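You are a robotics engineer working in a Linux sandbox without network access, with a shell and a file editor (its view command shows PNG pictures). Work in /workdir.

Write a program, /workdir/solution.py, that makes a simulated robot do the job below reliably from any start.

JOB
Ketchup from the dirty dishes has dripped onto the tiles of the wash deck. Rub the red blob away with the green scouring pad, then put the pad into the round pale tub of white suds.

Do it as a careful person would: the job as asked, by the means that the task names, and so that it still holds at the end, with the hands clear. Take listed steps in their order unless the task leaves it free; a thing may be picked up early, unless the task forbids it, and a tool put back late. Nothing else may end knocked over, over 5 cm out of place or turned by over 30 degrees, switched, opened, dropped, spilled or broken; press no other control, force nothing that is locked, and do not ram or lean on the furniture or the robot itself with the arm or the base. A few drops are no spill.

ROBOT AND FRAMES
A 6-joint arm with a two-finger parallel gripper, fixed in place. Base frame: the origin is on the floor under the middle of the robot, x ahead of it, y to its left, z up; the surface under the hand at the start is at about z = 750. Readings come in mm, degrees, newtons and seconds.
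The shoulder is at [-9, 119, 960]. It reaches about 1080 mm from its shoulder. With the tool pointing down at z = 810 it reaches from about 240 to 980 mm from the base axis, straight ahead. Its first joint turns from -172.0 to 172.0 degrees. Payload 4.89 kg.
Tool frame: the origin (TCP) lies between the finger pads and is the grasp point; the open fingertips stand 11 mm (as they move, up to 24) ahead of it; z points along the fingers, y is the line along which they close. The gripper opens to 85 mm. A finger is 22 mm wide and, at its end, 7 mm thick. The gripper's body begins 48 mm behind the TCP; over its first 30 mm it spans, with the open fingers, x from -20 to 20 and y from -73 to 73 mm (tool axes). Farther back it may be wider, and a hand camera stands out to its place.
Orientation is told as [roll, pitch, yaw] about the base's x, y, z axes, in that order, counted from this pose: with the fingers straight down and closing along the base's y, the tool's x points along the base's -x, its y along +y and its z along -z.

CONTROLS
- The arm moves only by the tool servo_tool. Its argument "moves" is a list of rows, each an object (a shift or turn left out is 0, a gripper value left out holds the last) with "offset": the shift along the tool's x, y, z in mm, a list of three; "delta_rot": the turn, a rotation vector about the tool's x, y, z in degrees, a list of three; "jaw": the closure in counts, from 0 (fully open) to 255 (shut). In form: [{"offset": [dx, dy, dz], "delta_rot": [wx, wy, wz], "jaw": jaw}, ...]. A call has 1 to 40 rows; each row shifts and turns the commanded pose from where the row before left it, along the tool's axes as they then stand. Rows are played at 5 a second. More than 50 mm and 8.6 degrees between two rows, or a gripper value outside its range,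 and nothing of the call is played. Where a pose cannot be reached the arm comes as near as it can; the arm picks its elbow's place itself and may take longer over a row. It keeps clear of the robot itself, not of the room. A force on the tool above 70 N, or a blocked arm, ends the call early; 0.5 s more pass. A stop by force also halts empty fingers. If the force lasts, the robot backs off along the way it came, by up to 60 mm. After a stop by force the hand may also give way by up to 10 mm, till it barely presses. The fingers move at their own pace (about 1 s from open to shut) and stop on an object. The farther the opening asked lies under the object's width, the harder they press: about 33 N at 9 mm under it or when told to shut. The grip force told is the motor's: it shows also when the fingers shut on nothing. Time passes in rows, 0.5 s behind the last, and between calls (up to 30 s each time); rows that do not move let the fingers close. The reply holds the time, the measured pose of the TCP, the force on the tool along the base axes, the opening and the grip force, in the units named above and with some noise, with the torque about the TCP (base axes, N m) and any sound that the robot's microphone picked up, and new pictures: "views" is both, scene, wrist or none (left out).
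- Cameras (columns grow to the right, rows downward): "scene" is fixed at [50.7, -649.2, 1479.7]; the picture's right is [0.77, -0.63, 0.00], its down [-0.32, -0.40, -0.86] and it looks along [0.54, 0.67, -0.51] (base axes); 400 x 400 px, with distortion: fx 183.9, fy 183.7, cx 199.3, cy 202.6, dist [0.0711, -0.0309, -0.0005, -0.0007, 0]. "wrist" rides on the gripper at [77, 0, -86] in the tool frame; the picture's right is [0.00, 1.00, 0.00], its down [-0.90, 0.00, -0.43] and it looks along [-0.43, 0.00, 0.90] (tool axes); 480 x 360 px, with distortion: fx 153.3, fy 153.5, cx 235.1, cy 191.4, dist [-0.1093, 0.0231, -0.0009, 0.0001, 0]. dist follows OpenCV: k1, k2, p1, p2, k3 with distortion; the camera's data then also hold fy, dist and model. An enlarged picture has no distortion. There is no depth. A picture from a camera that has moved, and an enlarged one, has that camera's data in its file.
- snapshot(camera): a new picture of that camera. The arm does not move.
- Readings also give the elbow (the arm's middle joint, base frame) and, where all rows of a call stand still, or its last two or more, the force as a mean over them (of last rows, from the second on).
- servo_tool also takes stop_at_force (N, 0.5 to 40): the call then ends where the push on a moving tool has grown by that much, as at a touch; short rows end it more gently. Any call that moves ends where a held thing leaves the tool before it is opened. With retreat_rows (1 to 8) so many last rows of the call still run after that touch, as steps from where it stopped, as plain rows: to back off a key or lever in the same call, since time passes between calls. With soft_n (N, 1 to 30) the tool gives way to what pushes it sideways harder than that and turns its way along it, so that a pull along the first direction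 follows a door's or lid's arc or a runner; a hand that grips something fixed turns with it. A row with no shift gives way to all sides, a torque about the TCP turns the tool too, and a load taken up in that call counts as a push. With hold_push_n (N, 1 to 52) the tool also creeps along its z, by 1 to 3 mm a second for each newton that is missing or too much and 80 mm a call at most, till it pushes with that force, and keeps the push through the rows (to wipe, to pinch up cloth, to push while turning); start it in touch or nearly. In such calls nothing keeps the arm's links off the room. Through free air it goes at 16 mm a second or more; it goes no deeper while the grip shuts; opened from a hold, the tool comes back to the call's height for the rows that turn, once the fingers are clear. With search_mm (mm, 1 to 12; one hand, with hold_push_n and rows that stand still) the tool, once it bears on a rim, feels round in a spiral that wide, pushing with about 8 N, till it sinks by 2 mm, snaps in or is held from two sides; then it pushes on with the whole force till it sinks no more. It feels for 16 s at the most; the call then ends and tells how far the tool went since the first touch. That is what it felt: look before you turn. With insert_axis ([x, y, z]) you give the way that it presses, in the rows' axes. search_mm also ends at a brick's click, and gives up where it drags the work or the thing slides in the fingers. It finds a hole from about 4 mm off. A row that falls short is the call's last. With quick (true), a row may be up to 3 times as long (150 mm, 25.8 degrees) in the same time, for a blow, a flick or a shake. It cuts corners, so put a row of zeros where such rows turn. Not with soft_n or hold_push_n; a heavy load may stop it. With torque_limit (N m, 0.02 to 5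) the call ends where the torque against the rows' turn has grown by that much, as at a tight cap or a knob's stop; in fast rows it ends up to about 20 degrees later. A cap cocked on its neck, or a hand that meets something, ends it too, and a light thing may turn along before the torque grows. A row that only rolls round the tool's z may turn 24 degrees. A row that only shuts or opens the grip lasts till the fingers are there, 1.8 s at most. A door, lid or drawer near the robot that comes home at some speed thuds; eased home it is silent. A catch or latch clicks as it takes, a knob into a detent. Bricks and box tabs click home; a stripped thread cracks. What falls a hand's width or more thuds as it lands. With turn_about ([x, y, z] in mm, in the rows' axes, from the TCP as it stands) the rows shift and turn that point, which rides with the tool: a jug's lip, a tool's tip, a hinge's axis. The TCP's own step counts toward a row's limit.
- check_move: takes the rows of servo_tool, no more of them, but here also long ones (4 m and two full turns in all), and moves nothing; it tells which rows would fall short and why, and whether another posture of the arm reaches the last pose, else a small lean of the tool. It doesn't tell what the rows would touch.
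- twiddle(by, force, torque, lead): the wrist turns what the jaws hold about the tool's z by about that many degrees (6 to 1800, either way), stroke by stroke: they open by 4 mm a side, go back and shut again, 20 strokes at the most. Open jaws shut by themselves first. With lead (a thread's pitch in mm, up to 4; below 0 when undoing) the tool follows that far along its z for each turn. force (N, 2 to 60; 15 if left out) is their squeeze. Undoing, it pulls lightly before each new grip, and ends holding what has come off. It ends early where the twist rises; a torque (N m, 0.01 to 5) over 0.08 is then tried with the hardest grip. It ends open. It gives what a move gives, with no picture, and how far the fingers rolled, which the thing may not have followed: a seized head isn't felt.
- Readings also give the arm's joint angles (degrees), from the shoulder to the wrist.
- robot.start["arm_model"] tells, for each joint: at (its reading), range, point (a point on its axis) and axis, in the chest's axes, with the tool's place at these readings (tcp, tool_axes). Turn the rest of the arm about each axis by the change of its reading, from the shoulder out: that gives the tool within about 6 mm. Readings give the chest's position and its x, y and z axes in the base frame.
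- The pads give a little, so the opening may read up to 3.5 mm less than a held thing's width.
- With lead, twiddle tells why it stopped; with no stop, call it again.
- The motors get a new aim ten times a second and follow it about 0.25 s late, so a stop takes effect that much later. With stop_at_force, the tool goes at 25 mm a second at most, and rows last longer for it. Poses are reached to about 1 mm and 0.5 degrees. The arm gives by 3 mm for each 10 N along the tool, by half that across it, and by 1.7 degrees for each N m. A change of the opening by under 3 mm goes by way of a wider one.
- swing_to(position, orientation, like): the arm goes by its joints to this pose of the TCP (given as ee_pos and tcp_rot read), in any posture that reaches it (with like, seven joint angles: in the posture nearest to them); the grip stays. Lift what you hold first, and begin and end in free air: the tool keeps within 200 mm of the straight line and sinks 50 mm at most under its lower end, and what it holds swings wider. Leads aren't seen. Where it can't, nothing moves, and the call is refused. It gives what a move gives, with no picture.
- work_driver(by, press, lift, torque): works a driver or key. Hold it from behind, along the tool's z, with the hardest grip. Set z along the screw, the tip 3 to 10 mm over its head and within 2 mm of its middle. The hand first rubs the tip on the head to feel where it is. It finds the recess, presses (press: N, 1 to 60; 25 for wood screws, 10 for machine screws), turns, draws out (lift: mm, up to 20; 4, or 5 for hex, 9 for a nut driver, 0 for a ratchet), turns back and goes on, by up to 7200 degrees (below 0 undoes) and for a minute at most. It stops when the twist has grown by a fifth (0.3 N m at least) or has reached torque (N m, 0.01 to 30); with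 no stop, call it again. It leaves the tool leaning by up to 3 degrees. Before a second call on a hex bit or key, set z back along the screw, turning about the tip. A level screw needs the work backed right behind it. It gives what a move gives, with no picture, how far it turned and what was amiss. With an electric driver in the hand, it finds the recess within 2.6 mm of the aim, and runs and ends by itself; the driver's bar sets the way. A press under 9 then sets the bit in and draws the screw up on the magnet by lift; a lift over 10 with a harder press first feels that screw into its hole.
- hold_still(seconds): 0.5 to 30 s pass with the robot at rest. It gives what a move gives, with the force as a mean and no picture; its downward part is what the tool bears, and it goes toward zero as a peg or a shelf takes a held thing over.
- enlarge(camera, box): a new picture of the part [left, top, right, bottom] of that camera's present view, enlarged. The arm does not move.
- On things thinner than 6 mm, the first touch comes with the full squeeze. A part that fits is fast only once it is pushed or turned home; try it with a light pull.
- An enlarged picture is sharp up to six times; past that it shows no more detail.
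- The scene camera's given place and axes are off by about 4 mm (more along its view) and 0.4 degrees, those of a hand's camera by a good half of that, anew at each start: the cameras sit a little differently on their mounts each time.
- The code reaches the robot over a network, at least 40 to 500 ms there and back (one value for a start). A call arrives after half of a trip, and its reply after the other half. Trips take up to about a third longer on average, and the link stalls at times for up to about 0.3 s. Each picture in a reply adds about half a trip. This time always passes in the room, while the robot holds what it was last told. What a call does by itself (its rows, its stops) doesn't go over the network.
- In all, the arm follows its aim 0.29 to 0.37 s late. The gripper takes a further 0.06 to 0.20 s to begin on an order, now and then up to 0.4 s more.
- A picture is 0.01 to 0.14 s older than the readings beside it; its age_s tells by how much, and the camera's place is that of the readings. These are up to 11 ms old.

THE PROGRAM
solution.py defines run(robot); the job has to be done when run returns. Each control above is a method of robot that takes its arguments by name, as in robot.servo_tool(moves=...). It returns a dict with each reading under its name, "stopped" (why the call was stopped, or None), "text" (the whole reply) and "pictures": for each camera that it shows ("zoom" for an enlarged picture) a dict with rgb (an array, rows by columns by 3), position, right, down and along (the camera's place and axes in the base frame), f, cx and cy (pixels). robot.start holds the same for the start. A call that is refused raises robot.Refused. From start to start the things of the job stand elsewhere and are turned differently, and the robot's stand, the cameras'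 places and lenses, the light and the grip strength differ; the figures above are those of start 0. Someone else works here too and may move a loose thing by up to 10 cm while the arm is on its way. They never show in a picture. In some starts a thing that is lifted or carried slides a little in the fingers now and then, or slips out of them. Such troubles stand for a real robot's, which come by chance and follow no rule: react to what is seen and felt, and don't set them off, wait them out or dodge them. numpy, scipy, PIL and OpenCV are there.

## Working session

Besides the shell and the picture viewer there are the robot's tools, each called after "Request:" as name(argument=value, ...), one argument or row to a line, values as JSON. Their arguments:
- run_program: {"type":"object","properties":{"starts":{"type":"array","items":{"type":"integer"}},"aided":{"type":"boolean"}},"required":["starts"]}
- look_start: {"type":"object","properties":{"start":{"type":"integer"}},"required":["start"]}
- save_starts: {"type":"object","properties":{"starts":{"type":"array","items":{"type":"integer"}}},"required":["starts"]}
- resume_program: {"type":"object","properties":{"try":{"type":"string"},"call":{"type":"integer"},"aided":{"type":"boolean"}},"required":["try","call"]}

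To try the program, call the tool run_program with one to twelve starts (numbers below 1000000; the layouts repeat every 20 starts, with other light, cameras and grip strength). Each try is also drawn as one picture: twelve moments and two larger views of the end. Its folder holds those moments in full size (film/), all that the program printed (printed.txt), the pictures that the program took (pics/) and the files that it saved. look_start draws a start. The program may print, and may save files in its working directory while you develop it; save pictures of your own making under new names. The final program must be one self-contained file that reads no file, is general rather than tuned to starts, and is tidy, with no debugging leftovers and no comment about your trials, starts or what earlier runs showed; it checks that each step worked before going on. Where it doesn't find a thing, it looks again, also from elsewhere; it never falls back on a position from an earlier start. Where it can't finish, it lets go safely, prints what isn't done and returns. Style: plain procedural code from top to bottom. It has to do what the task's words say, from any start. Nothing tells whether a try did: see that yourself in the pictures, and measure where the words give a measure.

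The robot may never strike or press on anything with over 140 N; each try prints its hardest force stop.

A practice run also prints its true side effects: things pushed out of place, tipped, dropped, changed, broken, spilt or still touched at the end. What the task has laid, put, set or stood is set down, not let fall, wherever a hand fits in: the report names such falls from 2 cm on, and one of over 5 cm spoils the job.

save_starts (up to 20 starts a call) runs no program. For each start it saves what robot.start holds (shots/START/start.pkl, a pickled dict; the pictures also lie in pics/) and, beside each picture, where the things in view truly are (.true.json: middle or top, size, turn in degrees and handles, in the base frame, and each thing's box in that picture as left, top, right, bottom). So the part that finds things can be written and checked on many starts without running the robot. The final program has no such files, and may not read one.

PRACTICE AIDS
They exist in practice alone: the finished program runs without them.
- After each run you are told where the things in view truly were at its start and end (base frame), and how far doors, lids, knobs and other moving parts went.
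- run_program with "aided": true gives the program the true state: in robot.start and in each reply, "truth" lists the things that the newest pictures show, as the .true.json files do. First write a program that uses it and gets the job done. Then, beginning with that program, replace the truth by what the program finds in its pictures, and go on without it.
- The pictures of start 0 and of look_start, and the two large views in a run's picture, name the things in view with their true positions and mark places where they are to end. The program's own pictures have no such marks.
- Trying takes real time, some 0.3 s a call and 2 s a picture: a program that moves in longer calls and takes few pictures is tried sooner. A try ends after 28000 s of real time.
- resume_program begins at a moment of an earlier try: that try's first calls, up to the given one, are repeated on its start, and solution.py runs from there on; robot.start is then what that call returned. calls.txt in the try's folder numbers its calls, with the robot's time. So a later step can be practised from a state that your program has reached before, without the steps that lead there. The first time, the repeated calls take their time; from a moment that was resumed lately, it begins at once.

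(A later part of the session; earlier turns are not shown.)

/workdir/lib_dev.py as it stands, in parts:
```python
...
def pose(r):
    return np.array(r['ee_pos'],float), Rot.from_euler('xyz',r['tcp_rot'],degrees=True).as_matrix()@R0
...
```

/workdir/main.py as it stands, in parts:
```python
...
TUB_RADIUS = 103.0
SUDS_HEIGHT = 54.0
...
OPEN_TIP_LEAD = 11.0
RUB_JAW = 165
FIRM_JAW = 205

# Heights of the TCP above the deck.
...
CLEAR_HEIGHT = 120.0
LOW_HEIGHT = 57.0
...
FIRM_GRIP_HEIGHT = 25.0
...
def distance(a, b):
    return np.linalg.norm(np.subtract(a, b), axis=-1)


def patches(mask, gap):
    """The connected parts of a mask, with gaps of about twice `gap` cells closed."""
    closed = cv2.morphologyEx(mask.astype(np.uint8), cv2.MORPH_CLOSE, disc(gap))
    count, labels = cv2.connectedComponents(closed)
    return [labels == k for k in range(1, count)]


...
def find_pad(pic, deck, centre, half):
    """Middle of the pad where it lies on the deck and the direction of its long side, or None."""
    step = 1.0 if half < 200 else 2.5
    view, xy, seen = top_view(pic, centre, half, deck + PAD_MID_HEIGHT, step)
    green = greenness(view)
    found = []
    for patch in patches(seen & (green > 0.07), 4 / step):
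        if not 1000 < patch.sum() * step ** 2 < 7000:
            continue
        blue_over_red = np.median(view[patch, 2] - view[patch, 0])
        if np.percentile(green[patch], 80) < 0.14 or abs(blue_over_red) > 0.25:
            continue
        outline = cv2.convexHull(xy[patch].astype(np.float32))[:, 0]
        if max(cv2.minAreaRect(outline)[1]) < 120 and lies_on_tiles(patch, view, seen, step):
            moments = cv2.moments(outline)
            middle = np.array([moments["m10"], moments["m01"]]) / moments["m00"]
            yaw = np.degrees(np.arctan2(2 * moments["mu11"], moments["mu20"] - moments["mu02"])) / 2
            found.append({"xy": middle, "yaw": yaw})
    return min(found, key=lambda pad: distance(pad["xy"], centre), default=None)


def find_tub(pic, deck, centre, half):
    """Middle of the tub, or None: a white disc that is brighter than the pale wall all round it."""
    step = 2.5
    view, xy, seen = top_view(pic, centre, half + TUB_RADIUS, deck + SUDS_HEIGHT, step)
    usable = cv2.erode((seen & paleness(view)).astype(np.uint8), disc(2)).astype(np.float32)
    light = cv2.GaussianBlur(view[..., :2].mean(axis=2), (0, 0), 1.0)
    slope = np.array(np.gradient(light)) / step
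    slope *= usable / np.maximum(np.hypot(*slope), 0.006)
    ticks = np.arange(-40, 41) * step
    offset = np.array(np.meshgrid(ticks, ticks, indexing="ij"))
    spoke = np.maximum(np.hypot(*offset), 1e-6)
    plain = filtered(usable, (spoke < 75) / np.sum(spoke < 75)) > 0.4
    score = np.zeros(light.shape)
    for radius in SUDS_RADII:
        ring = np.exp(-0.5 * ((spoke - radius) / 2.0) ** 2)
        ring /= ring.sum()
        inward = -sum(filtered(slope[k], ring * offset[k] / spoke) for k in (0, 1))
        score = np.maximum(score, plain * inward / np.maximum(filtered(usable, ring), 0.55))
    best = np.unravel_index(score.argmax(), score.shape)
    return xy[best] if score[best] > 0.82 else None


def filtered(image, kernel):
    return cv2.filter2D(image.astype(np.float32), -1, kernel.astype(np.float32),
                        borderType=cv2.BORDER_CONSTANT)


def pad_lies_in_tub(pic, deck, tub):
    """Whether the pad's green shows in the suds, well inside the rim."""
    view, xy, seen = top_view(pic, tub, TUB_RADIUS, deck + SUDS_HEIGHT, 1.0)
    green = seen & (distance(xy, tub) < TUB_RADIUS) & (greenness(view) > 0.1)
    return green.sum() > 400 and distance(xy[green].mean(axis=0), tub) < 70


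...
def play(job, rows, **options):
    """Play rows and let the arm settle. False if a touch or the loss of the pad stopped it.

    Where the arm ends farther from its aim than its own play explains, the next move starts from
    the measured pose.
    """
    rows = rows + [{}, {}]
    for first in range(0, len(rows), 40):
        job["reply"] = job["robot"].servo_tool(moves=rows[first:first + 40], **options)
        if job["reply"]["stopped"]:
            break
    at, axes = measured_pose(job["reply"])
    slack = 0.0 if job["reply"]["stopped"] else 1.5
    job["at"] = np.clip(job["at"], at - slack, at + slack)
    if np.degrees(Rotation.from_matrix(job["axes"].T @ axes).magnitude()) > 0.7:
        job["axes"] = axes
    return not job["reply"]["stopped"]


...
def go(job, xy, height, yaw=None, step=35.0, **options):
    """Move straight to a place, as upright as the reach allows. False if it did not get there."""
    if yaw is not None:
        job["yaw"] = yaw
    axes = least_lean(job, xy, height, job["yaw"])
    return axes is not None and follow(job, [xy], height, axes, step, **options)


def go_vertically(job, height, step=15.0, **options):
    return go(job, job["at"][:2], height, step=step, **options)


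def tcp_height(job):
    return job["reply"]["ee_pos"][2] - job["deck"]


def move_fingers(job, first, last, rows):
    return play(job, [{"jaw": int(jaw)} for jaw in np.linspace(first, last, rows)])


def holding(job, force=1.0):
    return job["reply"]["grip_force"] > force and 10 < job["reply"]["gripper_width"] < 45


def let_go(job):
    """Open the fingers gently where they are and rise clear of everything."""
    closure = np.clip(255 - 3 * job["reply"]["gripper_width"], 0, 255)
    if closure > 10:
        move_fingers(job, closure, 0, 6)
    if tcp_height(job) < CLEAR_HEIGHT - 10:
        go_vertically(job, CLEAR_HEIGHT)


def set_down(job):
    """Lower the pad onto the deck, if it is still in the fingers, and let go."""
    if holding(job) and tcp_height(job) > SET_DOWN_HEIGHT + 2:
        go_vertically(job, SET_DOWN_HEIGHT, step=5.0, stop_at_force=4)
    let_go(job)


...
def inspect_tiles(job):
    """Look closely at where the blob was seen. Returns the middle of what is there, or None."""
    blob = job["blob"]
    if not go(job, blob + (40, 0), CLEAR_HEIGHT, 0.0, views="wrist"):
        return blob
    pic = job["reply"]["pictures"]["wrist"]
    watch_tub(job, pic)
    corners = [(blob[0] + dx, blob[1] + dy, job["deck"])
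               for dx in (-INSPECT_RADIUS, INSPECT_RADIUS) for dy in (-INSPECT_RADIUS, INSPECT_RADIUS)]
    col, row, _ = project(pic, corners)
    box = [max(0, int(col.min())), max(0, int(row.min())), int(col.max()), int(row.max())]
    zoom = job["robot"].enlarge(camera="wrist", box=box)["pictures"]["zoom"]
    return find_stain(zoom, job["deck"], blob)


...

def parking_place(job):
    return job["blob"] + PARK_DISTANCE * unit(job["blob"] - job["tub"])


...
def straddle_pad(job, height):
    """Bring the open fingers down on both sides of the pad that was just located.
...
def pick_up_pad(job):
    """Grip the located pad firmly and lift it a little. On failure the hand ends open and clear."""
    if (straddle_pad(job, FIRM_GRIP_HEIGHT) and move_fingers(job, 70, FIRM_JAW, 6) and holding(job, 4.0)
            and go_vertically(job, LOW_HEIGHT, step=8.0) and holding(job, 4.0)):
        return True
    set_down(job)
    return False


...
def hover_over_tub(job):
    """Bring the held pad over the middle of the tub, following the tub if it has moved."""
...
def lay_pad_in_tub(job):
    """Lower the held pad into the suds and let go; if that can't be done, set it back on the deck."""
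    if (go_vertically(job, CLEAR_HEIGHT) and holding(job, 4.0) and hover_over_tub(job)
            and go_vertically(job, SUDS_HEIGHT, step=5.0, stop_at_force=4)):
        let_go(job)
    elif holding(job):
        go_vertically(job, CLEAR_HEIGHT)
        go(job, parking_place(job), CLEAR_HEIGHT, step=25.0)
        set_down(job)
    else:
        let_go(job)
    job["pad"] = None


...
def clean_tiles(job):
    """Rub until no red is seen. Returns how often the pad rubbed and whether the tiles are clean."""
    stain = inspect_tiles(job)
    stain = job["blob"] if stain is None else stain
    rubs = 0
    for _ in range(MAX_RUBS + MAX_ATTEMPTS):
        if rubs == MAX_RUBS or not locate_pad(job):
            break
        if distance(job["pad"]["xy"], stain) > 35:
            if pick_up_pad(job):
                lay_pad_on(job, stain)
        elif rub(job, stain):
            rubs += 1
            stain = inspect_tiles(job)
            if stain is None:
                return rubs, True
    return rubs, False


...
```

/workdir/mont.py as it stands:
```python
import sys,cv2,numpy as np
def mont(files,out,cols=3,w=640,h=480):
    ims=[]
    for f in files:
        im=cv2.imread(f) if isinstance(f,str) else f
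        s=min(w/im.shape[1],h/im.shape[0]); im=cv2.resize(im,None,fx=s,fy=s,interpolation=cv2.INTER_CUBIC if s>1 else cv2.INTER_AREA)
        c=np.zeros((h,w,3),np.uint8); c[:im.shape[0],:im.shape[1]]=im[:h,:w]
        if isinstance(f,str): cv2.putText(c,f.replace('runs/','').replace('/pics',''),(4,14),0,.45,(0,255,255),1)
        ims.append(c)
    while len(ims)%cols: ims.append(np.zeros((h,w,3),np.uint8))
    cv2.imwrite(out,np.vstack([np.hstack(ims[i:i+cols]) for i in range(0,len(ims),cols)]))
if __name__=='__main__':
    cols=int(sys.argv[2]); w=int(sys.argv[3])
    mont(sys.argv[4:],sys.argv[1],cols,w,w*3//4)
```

```bash
cd /workdir && python3 - <<'EOF'
s=open('main.py').read()
def rep(a,b):
    global s
    assert s.count(a)==1,a
    s=s.replace(a,b)
rep("abs(blue_over_red) > 0.25","abs(blue_over_red) > 0.2")
rep("score[best] > 0.82","score[best] > 0.86")
f='''def filtered(image, kernel):
    return cv2.filter2D(image.astype(np.float32), -1, kernel.astype(np.float32),
                        borderType=cv2.BORDER_CONSTANT)


'''
rep(f,"")
rep("def patches(mask, gap):",f+"def patches(mask, gap):")
rep('''    Where the arm ends farther from its aim than its own play explains, the next move starts from
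    the measured pose.
''','''    If the arm ends more than a little off its aim, the next move starts from where it is.
''')
rep("RUB_JAW = 165\nFIRM_JAW = 205\n","JAW_PER_MM = 3.0\nRUB_JAW = 165\nFIRM_JAW = 205\nFIRM_GRIP_FORCE = 4.0\n")
rep('255 - 3 * job','255 - JAW_PER_MM * job')
rep('''    if (straddle_pad(job, FIRM_GRIP_HEIGHT) and move_fingers(job, 70, FIRM_JAW, 6) and holding(job, 4.0)
            and go_vertically(job, LOW_HEIGHT, step=8.0) and holding(job, 4.0)):
        return True
''','''    if (straddle_pad(job, FIRM_GRIP_HEIGHT)
            and move_fingers(job, 70, FIRM_JAW, 6) and holding(job, FIRM_GRIP_FORCE)
            and go_vertically(job, LOW_HEIGHT, step=8.0) and holding(job, FIRM_GRIP_FORCE)):
        return True
''')
rep("holding(job, 4.0) and hover_over_tub","holding(job, FIRM_GRIP_FORCE) and hover_over_tub")
rep('''def holding(job, force=1.0):
''','''def holding(job, force=1.0):
    """Whether the fingers press on the pad with at least this force."""
''')
rep('''def move_fingers(job, first, last, rows):
''','''def move_fingers(job, first, last, rows):
    """Change the closure in steps, so that the soft pad does not jump."""
''')
rep('''def parking_place(job):
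''','''def parking_place(job):
    """A place beside the blob, on the side away from the tub, where the pad can wait."""
''')
rep('''    """Middle of the pad where it lies on the deck and the direction of its long side, or None."""
''','''    """Middle of the pad where it lies on the deck and the direction of its long side, or None.

    Its grass green holds about as much blue as red, unlike the blue-green of plastic ware.
    """
''')
rep('''    """Look closely at where the blob was seen. Returns the middle of what is there, or None."""
''','''    """Look closely at the blob's place. Returns where to rub, or None if the tiles are seen clean."""
''')
rep('''    stain = inspect_tiles(job)
    stain = job["blob"] if stain is None else stain
    rubs = 0
''','''    stain = inspect_tiles(job)
    if stain is None:
        stain = job["blob"]
    rubs = 0
''')
open('main.py','w').write(s)
EOF
python3 -m pyflakes main.py 2>&1 | head; awk 'length>115' main.py; sed -n '/^# -.*moving/,$p' main.py
```

```text
python3.13: No module named pyflakes
# ---------------------------------------------------------------- moving

def measured_pose(reply):
    turn = Rotation.from_euler("xyz", reply["tcp_rot"], degrees=True)
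    return np.array(reply["ee_pos"], float), turn.as_matrix() @ FINGERS_DOWN


def bearing(vector):
    return np.degrees(np.arctan2(vector[1], vector[0]))


def unit(vector):
    return vector / max(np.linalg.norm(vector), 1e-6)


def same_line(yaw):
    """The yaw between -90 and 90 at which the fingers close along the same line."""
    return (yaw + 90) % 180 - 90


def tool_axes(yaw, lean=0.0, towards=0.0):
    """Fingers down and turned by `yaw`, their tips leaning out by `lean` towards a bearing."""
    tilt = Rotation.from_euler("zyz", [yaw - towards, -lean, towards], degrees=True)
    return tilt.as_matrix() @ FINGERS_DOWN


def rows_between(start, start_axes, end, end_axes, step, turn_step=7.0):
    """Rows that lead the tool evenly, in a straight line, from one pose to another."""
    turn = Rotation.from_matrix(start_axes.T @ end_axes).as_rotvec(degrees=True)
    count = int(np.ceil(max(distance(end, start) / step, np.linalg.norm(turn) / turn_step, 1)))
    rows = []
    for k in range(count):
        axes = start_axes @ Rotation.from_rotvec(turn * k / count, degrees=True).as_matrix()
        rows.append({"offset": (axes.T @ (end - start) / count).tolist(), "delta_rot": (turn / count).tolist()})
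    return rows


def play(job, rows, **options):
    """Play rows and let the arm settle. False if a touch or the loss of the pad stopped it.

    If the arm ends more than a little off its aim, the next move starts from where it is.
    """
    rows = rows + [{}, {}]
    for first in range(0, len(rows), 40):
        job["reply"] = job["robot"].servo_tool(moves=rows[first:first + 40], **options)
        if job["reply"]["stopped"]:
            break
    at, axes = measured_pose(job["reply"])
    slack = 0.0 if job["reply"]["stopped"] else 1.5
    job["at"] = np.clip(job["at"], at - slack, at + slack)
    if np.degrees(Rotation.from_matrix(job["axes"].T @ axes).magnitude()) > 0.7:
        job["axes"] = axes
    return not job["reply"]["stopped"]


def follow(job, places, height, axes, step, **options):
    """Lead the TCP through places at one height above the deck."""
    rows = []
    for xy in places:
        point = np.append(xy, job["deck"] + height)
        rows += rows_between(job["at"], job["axes"], point, axes, step)
        job["at"], job["axes"] = point, axes
    return play(job, rows, **options)


def in_reach(job, xy, height, axes):
    rows = rows_between(job["at"], job["axes"], np.append(xy, job["deck"] + height), axes, 150.0, 30.0)
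    return "every row is in reach" in job["robot"].check_move(moves=rows)["text"]


def least_lean(job, xy, height, yaw, leans=(0, 8, 16, 24, 32, 40)):
    """The most upright tool axes with which the arm reaches a place, or None."""
    for lean in leans:
        axes = tool_axes(yaw, lean, bearing(xy))
        if in_reach(job, xy, height, axes):
            return axes
    return None


def go(job, xy, height, yaw=None, step=35.0, **options):
    """Move straight to a place, as upright as the reach allows. False if it did not get there."""
    if yaw is not None:
        job["yaw"] = yaw
    axes = least_lean(job, xy, height, job["yaw"])
    return axes is not None and follow(job, [xy], height, axes, step, **options)


def go_vertically(job, height, step=15.0, **options):
    return go(job, job["at"][:2], height, step=step, **options)


def tcp_height(job):
    return job["reply"]["ee_pos"][2] - job["deck"]


def move_fingers(job, first, last, rows):
    """Change the closure in steps, so that the soft pad does not jump."""
    return play(job, [{"jaw": int(jaw)} for jaw in np.linspace(first, last, rows)])


def holding(job, force=1.0):
    """Whether the fingers press on the pad with at least this force."""
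    return job["reply"]["grip_force"] > force and 10 < job["reply"]["gripper_width"] < 45


def let_go(job):
    """Open the fingers gently where they are and rise clear of everything."""
    closure = np.clip(255 - JAW_PER_MM * job["reply"]["gripper_width"], 0, 255)
    if closure > 10:
        move_fingers(job, closure, 0, 6)
    if tcp_height(job) < CLEAR_HEIGHT - 10:
        go_vertically(job, CLEAR_HEIGHT)


def set_down(job):
    """Lower the pad onto the deck, if it is still in the fingers, and let go."""
    if holding(job) and tcp_height(job) > SET_DOWN_HEIGHT + 2:
        go_vertically(job, SET_DOWN_HEIGHT, step=5.0, stop_at_force=4)
    let_go(job)


# ---------------------------------------------------------------- looking

def wrist_picture(job):
    return job["robot"].snapshot(camera="wrist")["pictures"]["wrist"]


def search(job, find):
    """Look over the deck from one place after another until `find` sees its thing.

    Returns what it found and the picture, or two Nones.
    """
    for xy in LOOKOUTS:
        job["yaw"] = 0.0
        axes = least_lean(job, xy, LOOKOUT_HEIGHT, 0.0, leans=(8, 16, 24))
        if axes is not None and follow(job, [xy], LOOKOUT_HEIGHT, axes, 40.0):
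            pic = wrist_picture(job)
            found = find(pic, job["deck"], SEARCH_MIDDLE, SEARCH_HALF)
            if found is not None:
                return found, pic
    return None, None


def watch_tub(job, pic):
    """Take note if a picture shows that the tub has been moved."""
    tub = find_tub(pic, job["deck"], job["tub"], 130.0)
    if tub is not None and distance(tub, job["tub"]) > 25:
        job["tub"] = tub


def locate_pad(job):
    """Measure the pad from just above it, following it if it has moved. False if it is not found."""
    for _ in range(5):
        pad = None
        if job["pad"] is not None:
            guess = job["pad"]["xy"]
            go(job, guess - 20 * unit(guess), CLEAR_HEIGHT, job["pad"]["yaw"])
            pic = wrist_picture(job)
            watch_tub(job, pic)
            pad = find_pad(pic, job["deck"], guess, 180.0)
            if pad is not None and distance(pad["xy"], guess) < 25:
                job["pad"] = pad
                return True
        job["pad"] = pad or search(job, find_pad)[0]
        if job["pad"] is None:
            break
    return False


def inspect_tiles(job):
    """Look closely at the blob's place. Returns where to rub, or None if the tiles are seen clean."""
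    blob = job["blob"]
    if not go(job, blob + (40, 0), CLEAR_HEIGHT, 0.0, views="wrist"):
        return blob
    pic = job["reply"]["pictures"]["wrist"]
    watch_tub(job, pic)
    corners = [(blob[0] + dx, blob[1] + dy, job["deck"])
               for dx in (-INSPECT_RADIUS, INSPECT_RADIUS) for dy in (-INSPECT_RADIUS, INSPECT_RADIUS)]
    col, row, _ = project(pic, corners)
    box = [max(0, int(col.min())), max(0, int(row.min())), int(col.max()), int(row.max())]
    zoom = job["robot"].enlarge(camera="wrist", box=box)["pictures"]["zoom"]
    return find_stain(zoom, job["deck"], blob)


# ---------------------------------------------------------------- handling the pad

def tub_gap(job, xy, yaw):
    """Room between the tub's rim and a hand that stands low over a place."""
    offset = np.abs(tool_axes(yaw)[:2, :2].T @ (job["tub"] - xy))
    return np.linalg.norm(np.maximum(offset - HAND_HALF_SIZE, 0)) - TUB_RADIUS


def parking_place(job):
    """A place beside the blob, on the side away from the tub, where the pad can wait."""
    return job["blob"] + PARK_DISTANCE * unit(job["blob"] - job["tub"])


def drag_into_the_open(job):
    """Rest the fingertips lightly on the pad and slide it to where an upright hand can grip it."""
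    xy = job["pad"]["xy"]
    way = unit(parking_place(job) - xy)
    yaw = bearing(xy)
    if distance(xy, job["tub"]) < TUB_RADIUS + 90:
        way = unit(way + 1.5 * unit(xy - job["tub"]))
        yaw = same_line(bearing(xy - job["tub"]))
    move_fingers(job, 0, RUB_JAW, 2)
    if go(job, xy, CLEAR_HEIGHT, yaw):
        axes = job["axes"]
        if (follow(job, [xy], LOW_HEIGHT, axes, 10.0, stop_at_force=3)
                and follow(job, [xy], DRAG_HEIGHT, axes, 3.0, stop_at_force=7)):
            follow(job, [xy + 100 * way], DRAG_HEIGHT, axes, 5.0, stop_at_force=7)
            job["pad"]["xy"] = job["at"][:2]
        go_vertically(job, CLEAR_HEIGHT)
    let_go(job)


def feel_deck(job, xy, axes):
    """Touch the deck lightly with the open fingertips to learn its height."""
    follow(job, [xy], OPEN_TIP_LEAD - 10, axes, 2.0, stop_at_force=3)
    error = tcp_height(job) - OPEN_TIP_LEAD
    if job["reply"]["stopped"] and abs(error) < 8:
        job["deck"] += error
        job["deck_felt"] = True


def straddle_pad(job, height):
    """Bring the open fingers down on both sides of the pad that was just located.

    A pad that is too far off or hemmed in is dragged into the open instead, for the next attempt.
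    """
    xy, yaw = job["pad"]["xy"], job["pad"]["yaw"]
    too_far = not in_reach(job, xy + 10 * unit(xy), height, tool_axes(yaw))
    if too_far or tub_gap(job, xy, yaw) < 5 or job["blocked"] >= 2:
        job["blocked"] = 0
        drag_into_the_open(job)
        return False
    job["blocked"] += 1
    if not (go(job, xy, CLEAR_HEIGHT, yaw) and go_vertically(job, LOW_HEIGHT, stop_at_force=3, views="wrist")):
        return False
    pad = find_pad(job["reply"]["pictures"]["wrist"], job["deck"], xy, 120.0)
    if pad is None or distance(pad["xy"], xy) > 15:
        return False
    xy, axes = pad["xy"], tool_axes(yaw)
    follow(job, [xy], LOW_HEIGHT, axes, 10.0)
    if not follow(job, [xy], height, axes, 5.0, stop_at_force=3):
        return False
    if not job["deck_felt"]:
        feel_deck(job, xy, axes)
        follow(job, [xy], height, axes, 8.0)
    if abs(tcp_height(job) - height) > 0.8:
        job["at"][2] = job["reply"]["ee_pos"][2]
        follow(job, [xy], height, axes, 8.0)
    job["blocked"] = 0
    return True


def pick_up_pad(job):
    """Grip the located pad firmly and lift it a little. On failure the hand ends open and clear."""
    if (straddle_pad(job, FIRM_GRIP_HEIGHT)
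            and move_fingers(job, 70, FIRM_JAW, 6) and holding(job, FIRM_GRIP_FORCE)
            and go_vertically(job, LOW_HEIGHT, step=8.0) and holding(job, FIRM_GRIP_FORCE)):
        return True
    set_down(job)
    return False


def lay_pad_on(job, stain):
    """Carry the held pad to a stain and set it down there, turned so that the hand keeps off the tub."""
    yaws = [same_line(job["yaw"] + turn) for turn in (0, 30, -30, 60, -60, 90)]
    yaw = max(yaws, key=lambda option: min(tub_gap(job, stain, option), max(RUB_RADII) + 10))
    way_is_free = distance(np.linspace(job["at"][:2], stain, 20), job["tub"]).min() > TUB_RADIUS + 65
    arrived = way_is_free and go(job, stain, LOW_HEIGHT, yaw, step=10.0, stop_at_force=3)
    if not arrived and holding(job) and go_vertically(job, CLEAR_HEIGHT):
        go(job, stain, CLEAR_HEIGHT, yaw, step=25.0)
    job["pad"] = {"xy": job["at"][:2], "yaw": job["yaw"]}
    set_down(job)


def rub(job, stain):
    """Press the located pad on the tiles, rub widening circles over a stain and slide the pad aside."""
    rubbed = straddle_pad(job, RUB_GRIP_HEIGHT) and move_fingers(job, 70, RUB_JAW, 4) and holding(job)
    if rubbed:
        axes = tool_axes(job["yaw"])
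        angles = np.linspace(0, 4 * np.pi, 25)
        for radius in RUB_RADII:
            circle = stain + radius * np.column_stack([np.cos(angles), np.sin(angles)])
            circle = [xy for xy in circle if tub_gap(job, xy, job["yaw"]) > 3]
            rubbed = rubbed and follow(job, circle, RUB_HEIGHT, axes, 15.0, stop_at_force=8) and holding(job)
        if holding(job):
            follow(job, [parking_place(job)], RUB_HEIGHT, axes, 10.0, stop_at_force=8)
            go_vertically(job, SET_DOWN_HEIGHT)
        job["pad"] = {"xy": job["at"][:2], "yaw": job["yaw"]}
    let_go(job)
    return rubbed


def hover_over_tub(job):
    """Bring the held pad over the middle of the tub, following the tub if it has moved."""
    side_looks = [(70, 0), (40, 80), (40, -80)]
    for _ in range(6):
        if not (go(job, job["tub"], CLEAR_HEIGHT, step=25.0, views="wrist") and holding(job)):
            return False
        tub = find_tub(job["reply"]["pictures"]["wrist"], job["deck"], job["tub"], 150.0)
        if tub is not None and distance(tub, job["tub"]) < 12:
            return True
        while tub is None and side_looks and holding(job):
            go(job, job["tub"] + side_looks.pop(0), CLEAR_HEIGHT + 50, step=25.0)
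            tub = find_tub(wrist_picture(job), job["deck"], job["tub"], 150.0)
        if tub is None:
            return False
        job["tub"] = tub
    return False


def lay_pad_in_tub(job):
    """Lower the held pad into the suds and let go; if that can't be done, set it back on the deck."""
    if (go_vertically(job, CLEAR_HEIGHT) and holding(job, FIRM_GRIP_FORCE) and hover_over_tub(job)
            and go_vertically(job, SUDS_HEIGHT, step=5.0, stop_at_force=4)):
        let_go(job)
    elif holding(job):
        go_vertically(job, CLEAR_HEIGHT)
        go(job, parking_place(job), CLEAR_HEIGHT, step=25.0)
        set_down(job)
    else:
        let_go(job)
    job["pad"] = None


# ---------------------------------------------------------------- the job

def clean_tiles(job):
    """Rub until no red is seen. Returns how often the pad rubbed and whether the tiles are clean."""
    stain = inspect_tiles(job)
    if stain is None:
        stain = job["blob"]
    rubs = 0
    for _ in range(MAX_RUBS + MAX_ATTEMPTS):
        if rubs == MAX_RUBS or not locate_pad(job):
            break
        if distance(job["pad"]["xy"], stain) > 35:
            if pick_up_pad(job):
                lay_pad_on(job, stain)
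        elif rub(job, stain):
            rubs += 1
            stain = inspect_tiles(job)
            if stain is None:
                return rubs, True
    return rubs, False


def put_pad_in_tub(job):
    """Returns whether the pad is seen in the tub, with the hand high above the deck."""
    for attempt in range(MAX_ATTEMPTS + 1):
        tub, pic = search(job, find_tub)
        if tub is None:
            break
        job["tub"] = tub
        if pad_lies_in_tub(pic, job["deck"], tub):
            return True
        if attempt == MAX_ATTEMPTS or not locate_pad(job):
            break
        if pick_up_pad(job):
            lay_pad_in_tub(job)
    return False


def do_job(job):
    """Returns what is not done, or None."""
    job["blob"], _ = search(job, find_blob)
    if job["blob"] is None:
        return "no ketchup was found, so nothing is rubbed and the pad is not in the tub"
    job["tub"], pic = search(job, find_tub)
    if job["tub"] is None:
        return "the tub was not found, so nothing is rubbed and the pad is not in the tub"
    job["pad"] = find_pad(pic, job["deck"], SEARCH_MIDDLE, SEARCH_HALF)
    rubs, clean = clean_tiles(job)
    if rubs == 0:
        return "the pad could not be found or gripped, so the ketchup is still there and the pad is not in the tub"
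    if not put_pad_in_tub(job):
        return "the pad is not seen in the tub" + ("" if clean else ", and some red is left on the tiles")
    return None if clean else "some red is left on the tiles"


def run(robot):
    at, axes = measured_pose(robot.start)
    job = {"robot": robot, "reply": robot.start, "at": at, "axes": axes, "yaw": 0.0,
           "deck": NOMINAL_DECK_Z, "deck_felt": False, "blocked": 0, "blob": None, "pad": None, "tub": None}
    try:
        undone = do_job(job)
    except robot.Refused as refusal:
        undone = f"the job was broken off, as the robot refused a call ({refusal})"
        job["reply"] = robot.hold_still(seconds=0.5)
        job["at"], job["axes"] = measured_pose(job["reply"])
        set_down(job)
    print(f"Not done: {undone}." if undone else "Done: the tiles are clean and the pad is in the tub.")
```

```bash
cd /workdir && python3 - <<'EOF'
s=open('main.py').read()
def rep(a,b):
    global s
    assert s.count(a)==1,a
    s=s.replace(a,b)
rep('''    """Measure the pad from just above it, following it if it has moved. False if it is not found."""''',
    '''    """Measure the pad from just above it, following it if it has moved. False if it is not on the deck."""''')
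rep('''                job["pad"] = pad
                return True
''','''                job["pad"] = pad
                return distance(pad["xy"], job["tub"]) > TUB_RADIUS
''')
rep("tub) < 70","tub) < 75")
a=s.index("    if (go_vertically(job, CLEAR_HEIGHT) and holding(job, FIRM_GRIP_FORCE) and hover_over_tub(job)")
b=s.index('    job["pad"] = None\n\n\n# ---')
s=s[:a]+'''    in_suds = False
    if go_vertically(job, CLEAR_HEIGHT) and holding(job, FIRM_GRIP_FORCE) and hover_over_tub(job):
        go_vertically(job, SUDS_HEIGHT, step=5.0, stop_at_force=4)
        in_suds = tcp_height(job) < SUDS_HEIGHT + 15
    if in_suds or not holding(job):
        let_go(job)
    else:
        go_vertically(job, CLEAR_HEIGHT)
        go(job, parking_place(job), CLEAR_HEIGHT, step=25.0)
        set_down(job)
'''+s[b:]
open('main.py','w').write(s)
EOF
cp main.py solution.py && python3 -c "import solution" && md5sum solution.py
```

```text
683da450fa0726d222a859ed7cdcb832  solution.py
```

Request:
run_program(
  starts=[116,117,118,119,226,330,453,549,671,760,881,992],
)

```text
start 116: the program ran to its end; ended at 171 s after 83 calls; force stops 0; side effects: none; picture: runs/017_start116/film.png
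truly, at the start (base frame, mm): scouring pad middle [905.0, 255.0, 761.0]; soap tub middle [852.0, -85.0, 787.0], turned 26.0 degrees
truly, at the end (base frame, mm): scouring pad middle [853.0, -91.0, 797.0]; soap tub middle [852.0, -85.0, 787.0], turned 26.0 degrees
Done: the tiles are clean and the pad is in the tub.

start 117: the program ran to its end; ended at 157 s after 83 calls; force stops 0; side effects: none; picture: runs/017_start117/film.png
truly, at the start (base frame, mm): scouring pad middle [905.0, 205.0, 761.0]; soap tub middle [872.0, -163.0, 787.0], turned 107.0 degrees
truly, at the end (base frame, mm): scouring pad middle [873.0, -167.0, 797.0]; soap tub middle [872.0, -163.0, 787.0], turned 107.0 degrees; ladle middle [1074.0, 140.0, 854.0], turned -84.0 degrees; deep plate middle [1169.0, 48.0, 848.0], turned -79.0 degrees; deep plate middle [1169.0, 48.0, 844.0], turned -90.0 degrees
Done: the tiles are clean and the pad is in the tub.

start 118: the program ran to its end; ended at 155 s after 83 calls; force stops 0; side effects: none; picture: runs/017_start118/film.png
truly, at the start (base frame, mm): scouring pad middle [905.0, 205.0, 761.0]; soap tub middle [852.0, -116.0, 787.0], turned -93.0 degrees
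truly, at the end (base frame, mm): scouring pad middle [851.0, -120.0, 797.0]; soap tub middle [852.0, -116.0, 787.0], turned -93.0 degrees; ladle middle [1074.0, 140.0, 854.0], turned -84.0 degrees; deep plate middle [1169.0, 48.0, 848.0], turned -79.0 degrees; deep plate middle [1169.0, 48.0, 844.0], turned -90.0 degrees
Done: the tiles are clean and the pad is in the tub.

start 119: the program ran to its end; ended at 177 s after 83 calls; force stops 0; side effects: none; picture: runs/017_start119/film.png
truly, at the start (base frame, mm): scouring pad middle [905.0, 155.0, 761.0]; soap tub middle [865.0, -212.0, 787.0], turned -172.0 degrees
truly, at the end (base frame, mm): scouring pad middle [867.0, -216.0, 798.0]; soap tub middle [865.0, -212.0, 787.0], turned -172.0 degrees; ladle middle [1074.0, 90.0, 854.0], turned -84.0 degrees
Done: the tiles are clean and the pad is in the tub.

start 226: the program ran to its end; ended at 208 s after 96 calls; force stops 0; side effects: none; picture: runs/017_start226/film.png
truly, at the start (base frame, mm): scouring pad middle [955.0, 255.0, 761.0]; soap tub middle [780.0, -58.0, 787.0], turned -102.0 degrees
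truly, at the end (base frame, mm): scouring pad middle [775.0, -62.0, 797.0]; soap tub middle [780.0, -58.0, 787.0], turned -102.0 degrees
Done: the tiles are clean and the pad is in the tub.

start 330: the program ran to its end; ended at 186 s after 97 calls; force stops 0; side effects: none; picture: runs/017_start330/film.png
truly, at the start (base frame, mm): scouring pad middle [955.0, 255.0, 761.0]; soap tub middle [854.0, -52.0, 787.0], turned 107.0 degrees
truly, at the end (base frame, mm): scouring pad middle [855.0, -55.0, 797.0]; soap tub middle [854.0, -52.0, 787.0], turned 107.0 degrees
Done: the tiles are clean and the pad is in the tub.

start 453: the program ran to its end; ended at 282 s after 140 calls; force stops 0; side effects: none; picture: runs/017_start453/film.png
truly, at the start (base frame, mm): scouring pad middle [955.0, 255.0, 761.0]; soap tub middle [905.0, -82.0, 787.0], turned -72.0 degrees
truly, at the end (base frame, mm): scouring pad middle [902.0, -81.0, 797.0]; soap tub middle [905.0, -82.0, 787.0], turned -72.0 degrees
Done: the tiles are clean and the pad is in the tub.

start 549: the program ran to its end; ended at 172 s after 84 calls; force stops 0; side effects: none; picture: runs/017_start549/film.png
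truly, at the start (base frame, mm): scouring pad middle [955.0, 205.0, 761.0]; soap tub middle [912.0, -57.0, 787.0], turned -2.0 degrees
truly, at the end (base frame, mm): scouring pad middle [911.0, -61.0, 797.0]; soap tub middle [912.0, -57.0, 787.0], turned -2.0 degrees
Done: the tiles are clean and the pad is in the tub.

start 671: the program ran to its end; ended at 168 s after 82 calls; force stops 0; side effects: none; picture: runs/017_start671/film.png
truly, at the start (base frame, mm): scouring pad middle [955.0, 205.0, 761.0]; soap tub middle [913.0, -44.0, 787.0], turned 87.0 degrees
truly, at the end (base frame, mm): scouring pad middle [913.0, -46.0, 797.0]; soap tub middle [913.0, -44.0, 787.0], turned 87.0 degrees
Done: the tiles are clean and the pad is in the tub.

start 760: the program ran to its end; ended at 152 s after 82 calls; force stops 0; side effects: none; picture: runs/017_start760/film.png
truly, at the start (base frame, mm): scouring pad middle [905.0, 155.0, 761.0]; soap tub middle [784.0, -229.0, 787.0], turned -2.0 degrees
truly, at the end (base frame, mm): scouring pad middle [785.0, -236.0, 797.0]; soap tub middle [784.0, -229.0, 787.0], turned -2.0 degrees; ladle middle [1074.0, 90.0, 854.0], turned -84.0 degrees; deep plate middle [1169.0, -2.0, 848.0], turned -79.0 degrees
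Done: the tiles are clean and the pad is in the tub.

start 881: the program ran to its end; ended at 175 s after 83 calls; force stops 0; side effects: none; picture: runs/017_start881/film.png
truly, at the start (base frame, mm): scouring pad middle [905.0, 205.0, 761.0]; soap tub middle [884.0, -54.0, 787.0], turned -96.0 degrees
truly, at the end (base frame, mm): scouring pad middle [886.0, -59.0, 797.0]; soap tub middle [884.0, -54.0, 787.0], turned -96.0 degrees; ladle middle [1074.0, 140.0, 854.0], turned -84.0 degrees; deep plate middle [1169.0, 48.0, 848.0], turned -79.0 degrees
Done: the tiles are clean and the pad is in the tub.

start 992: the program ran to its end; ended at 158 s after 84 calls; force stops 0; side effects: none; picture: runs/017_start992/film.png
truly, at the start (base frame, mm): scouring pad middle [905.0, 155.0, 761.0]; soap tub middle [746.0, -152.0, 787.0], turned 169.0 degrees
truly, at the end (base frame, mm): scouring pad middle [743.0, -149.0, 797.0]; soap tub middle [746.0, -152.0, 787.0], turned 169.0 degrees; ladle middle [1074.0, 90.0, 854.0], turned -84.0 degrees
Done: the tiles are clean and the pad is in the tub.
```

```bash
cd /workdir && md5sum main.py solution.py && python3 mont.py v/m.png 4 400 $(for d in runs/017_start*; do ls $d/pics/*zoom.png | tail -1; done) && ls runs/017_start453 runs/017_start453/pics && cat runs/017_start453/printed.txt
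```

```text
683da450fa0726d222a859ed7cdcb832  main.py
683da450fa0726d222a859ed7cdcb832  solution.py
runs/017_start453:
calls.txt
film
film.png
pics
printed.txt
solution.py

runs/017_start453/pics:
000_scene.json
000_scene.png
000_wrist.json
000_wrist.png
003_wrist.json
003_wrist.png
006_wrist.json
006_wrist.png
009_wrist.json
009_wrist.png
010_zoom.json
010_zoom.png
014_wrist.json
014_wrist.png
031_wrist.json
031_wrist.png
036_wrist.json
036_wrist.png
058_wrist.json
058_wrist.png
064_wrist.json
064_wrist.png
085_wrist.json
085_wrist.png
086_zoom.json
086_zoom.png
089_wrist.json
089_wrist.png
095_wrist.json
095_wrist.png
115_wrist.json
115_wrist.png
120_wrist.json
120_wrist.png
138_wrist.json
138_wrist.png
139_zoom.json
139_zoom.png
142_wrist.json
142_wrist.png
145_wrist.json
145_wrist.png
151_wrist.json
151_wrist.png
161_wrist.json
161_wrist.png
170_wrist.json
170_wrist.png
Done: the tiles are clean and the pad is in the tub.
```

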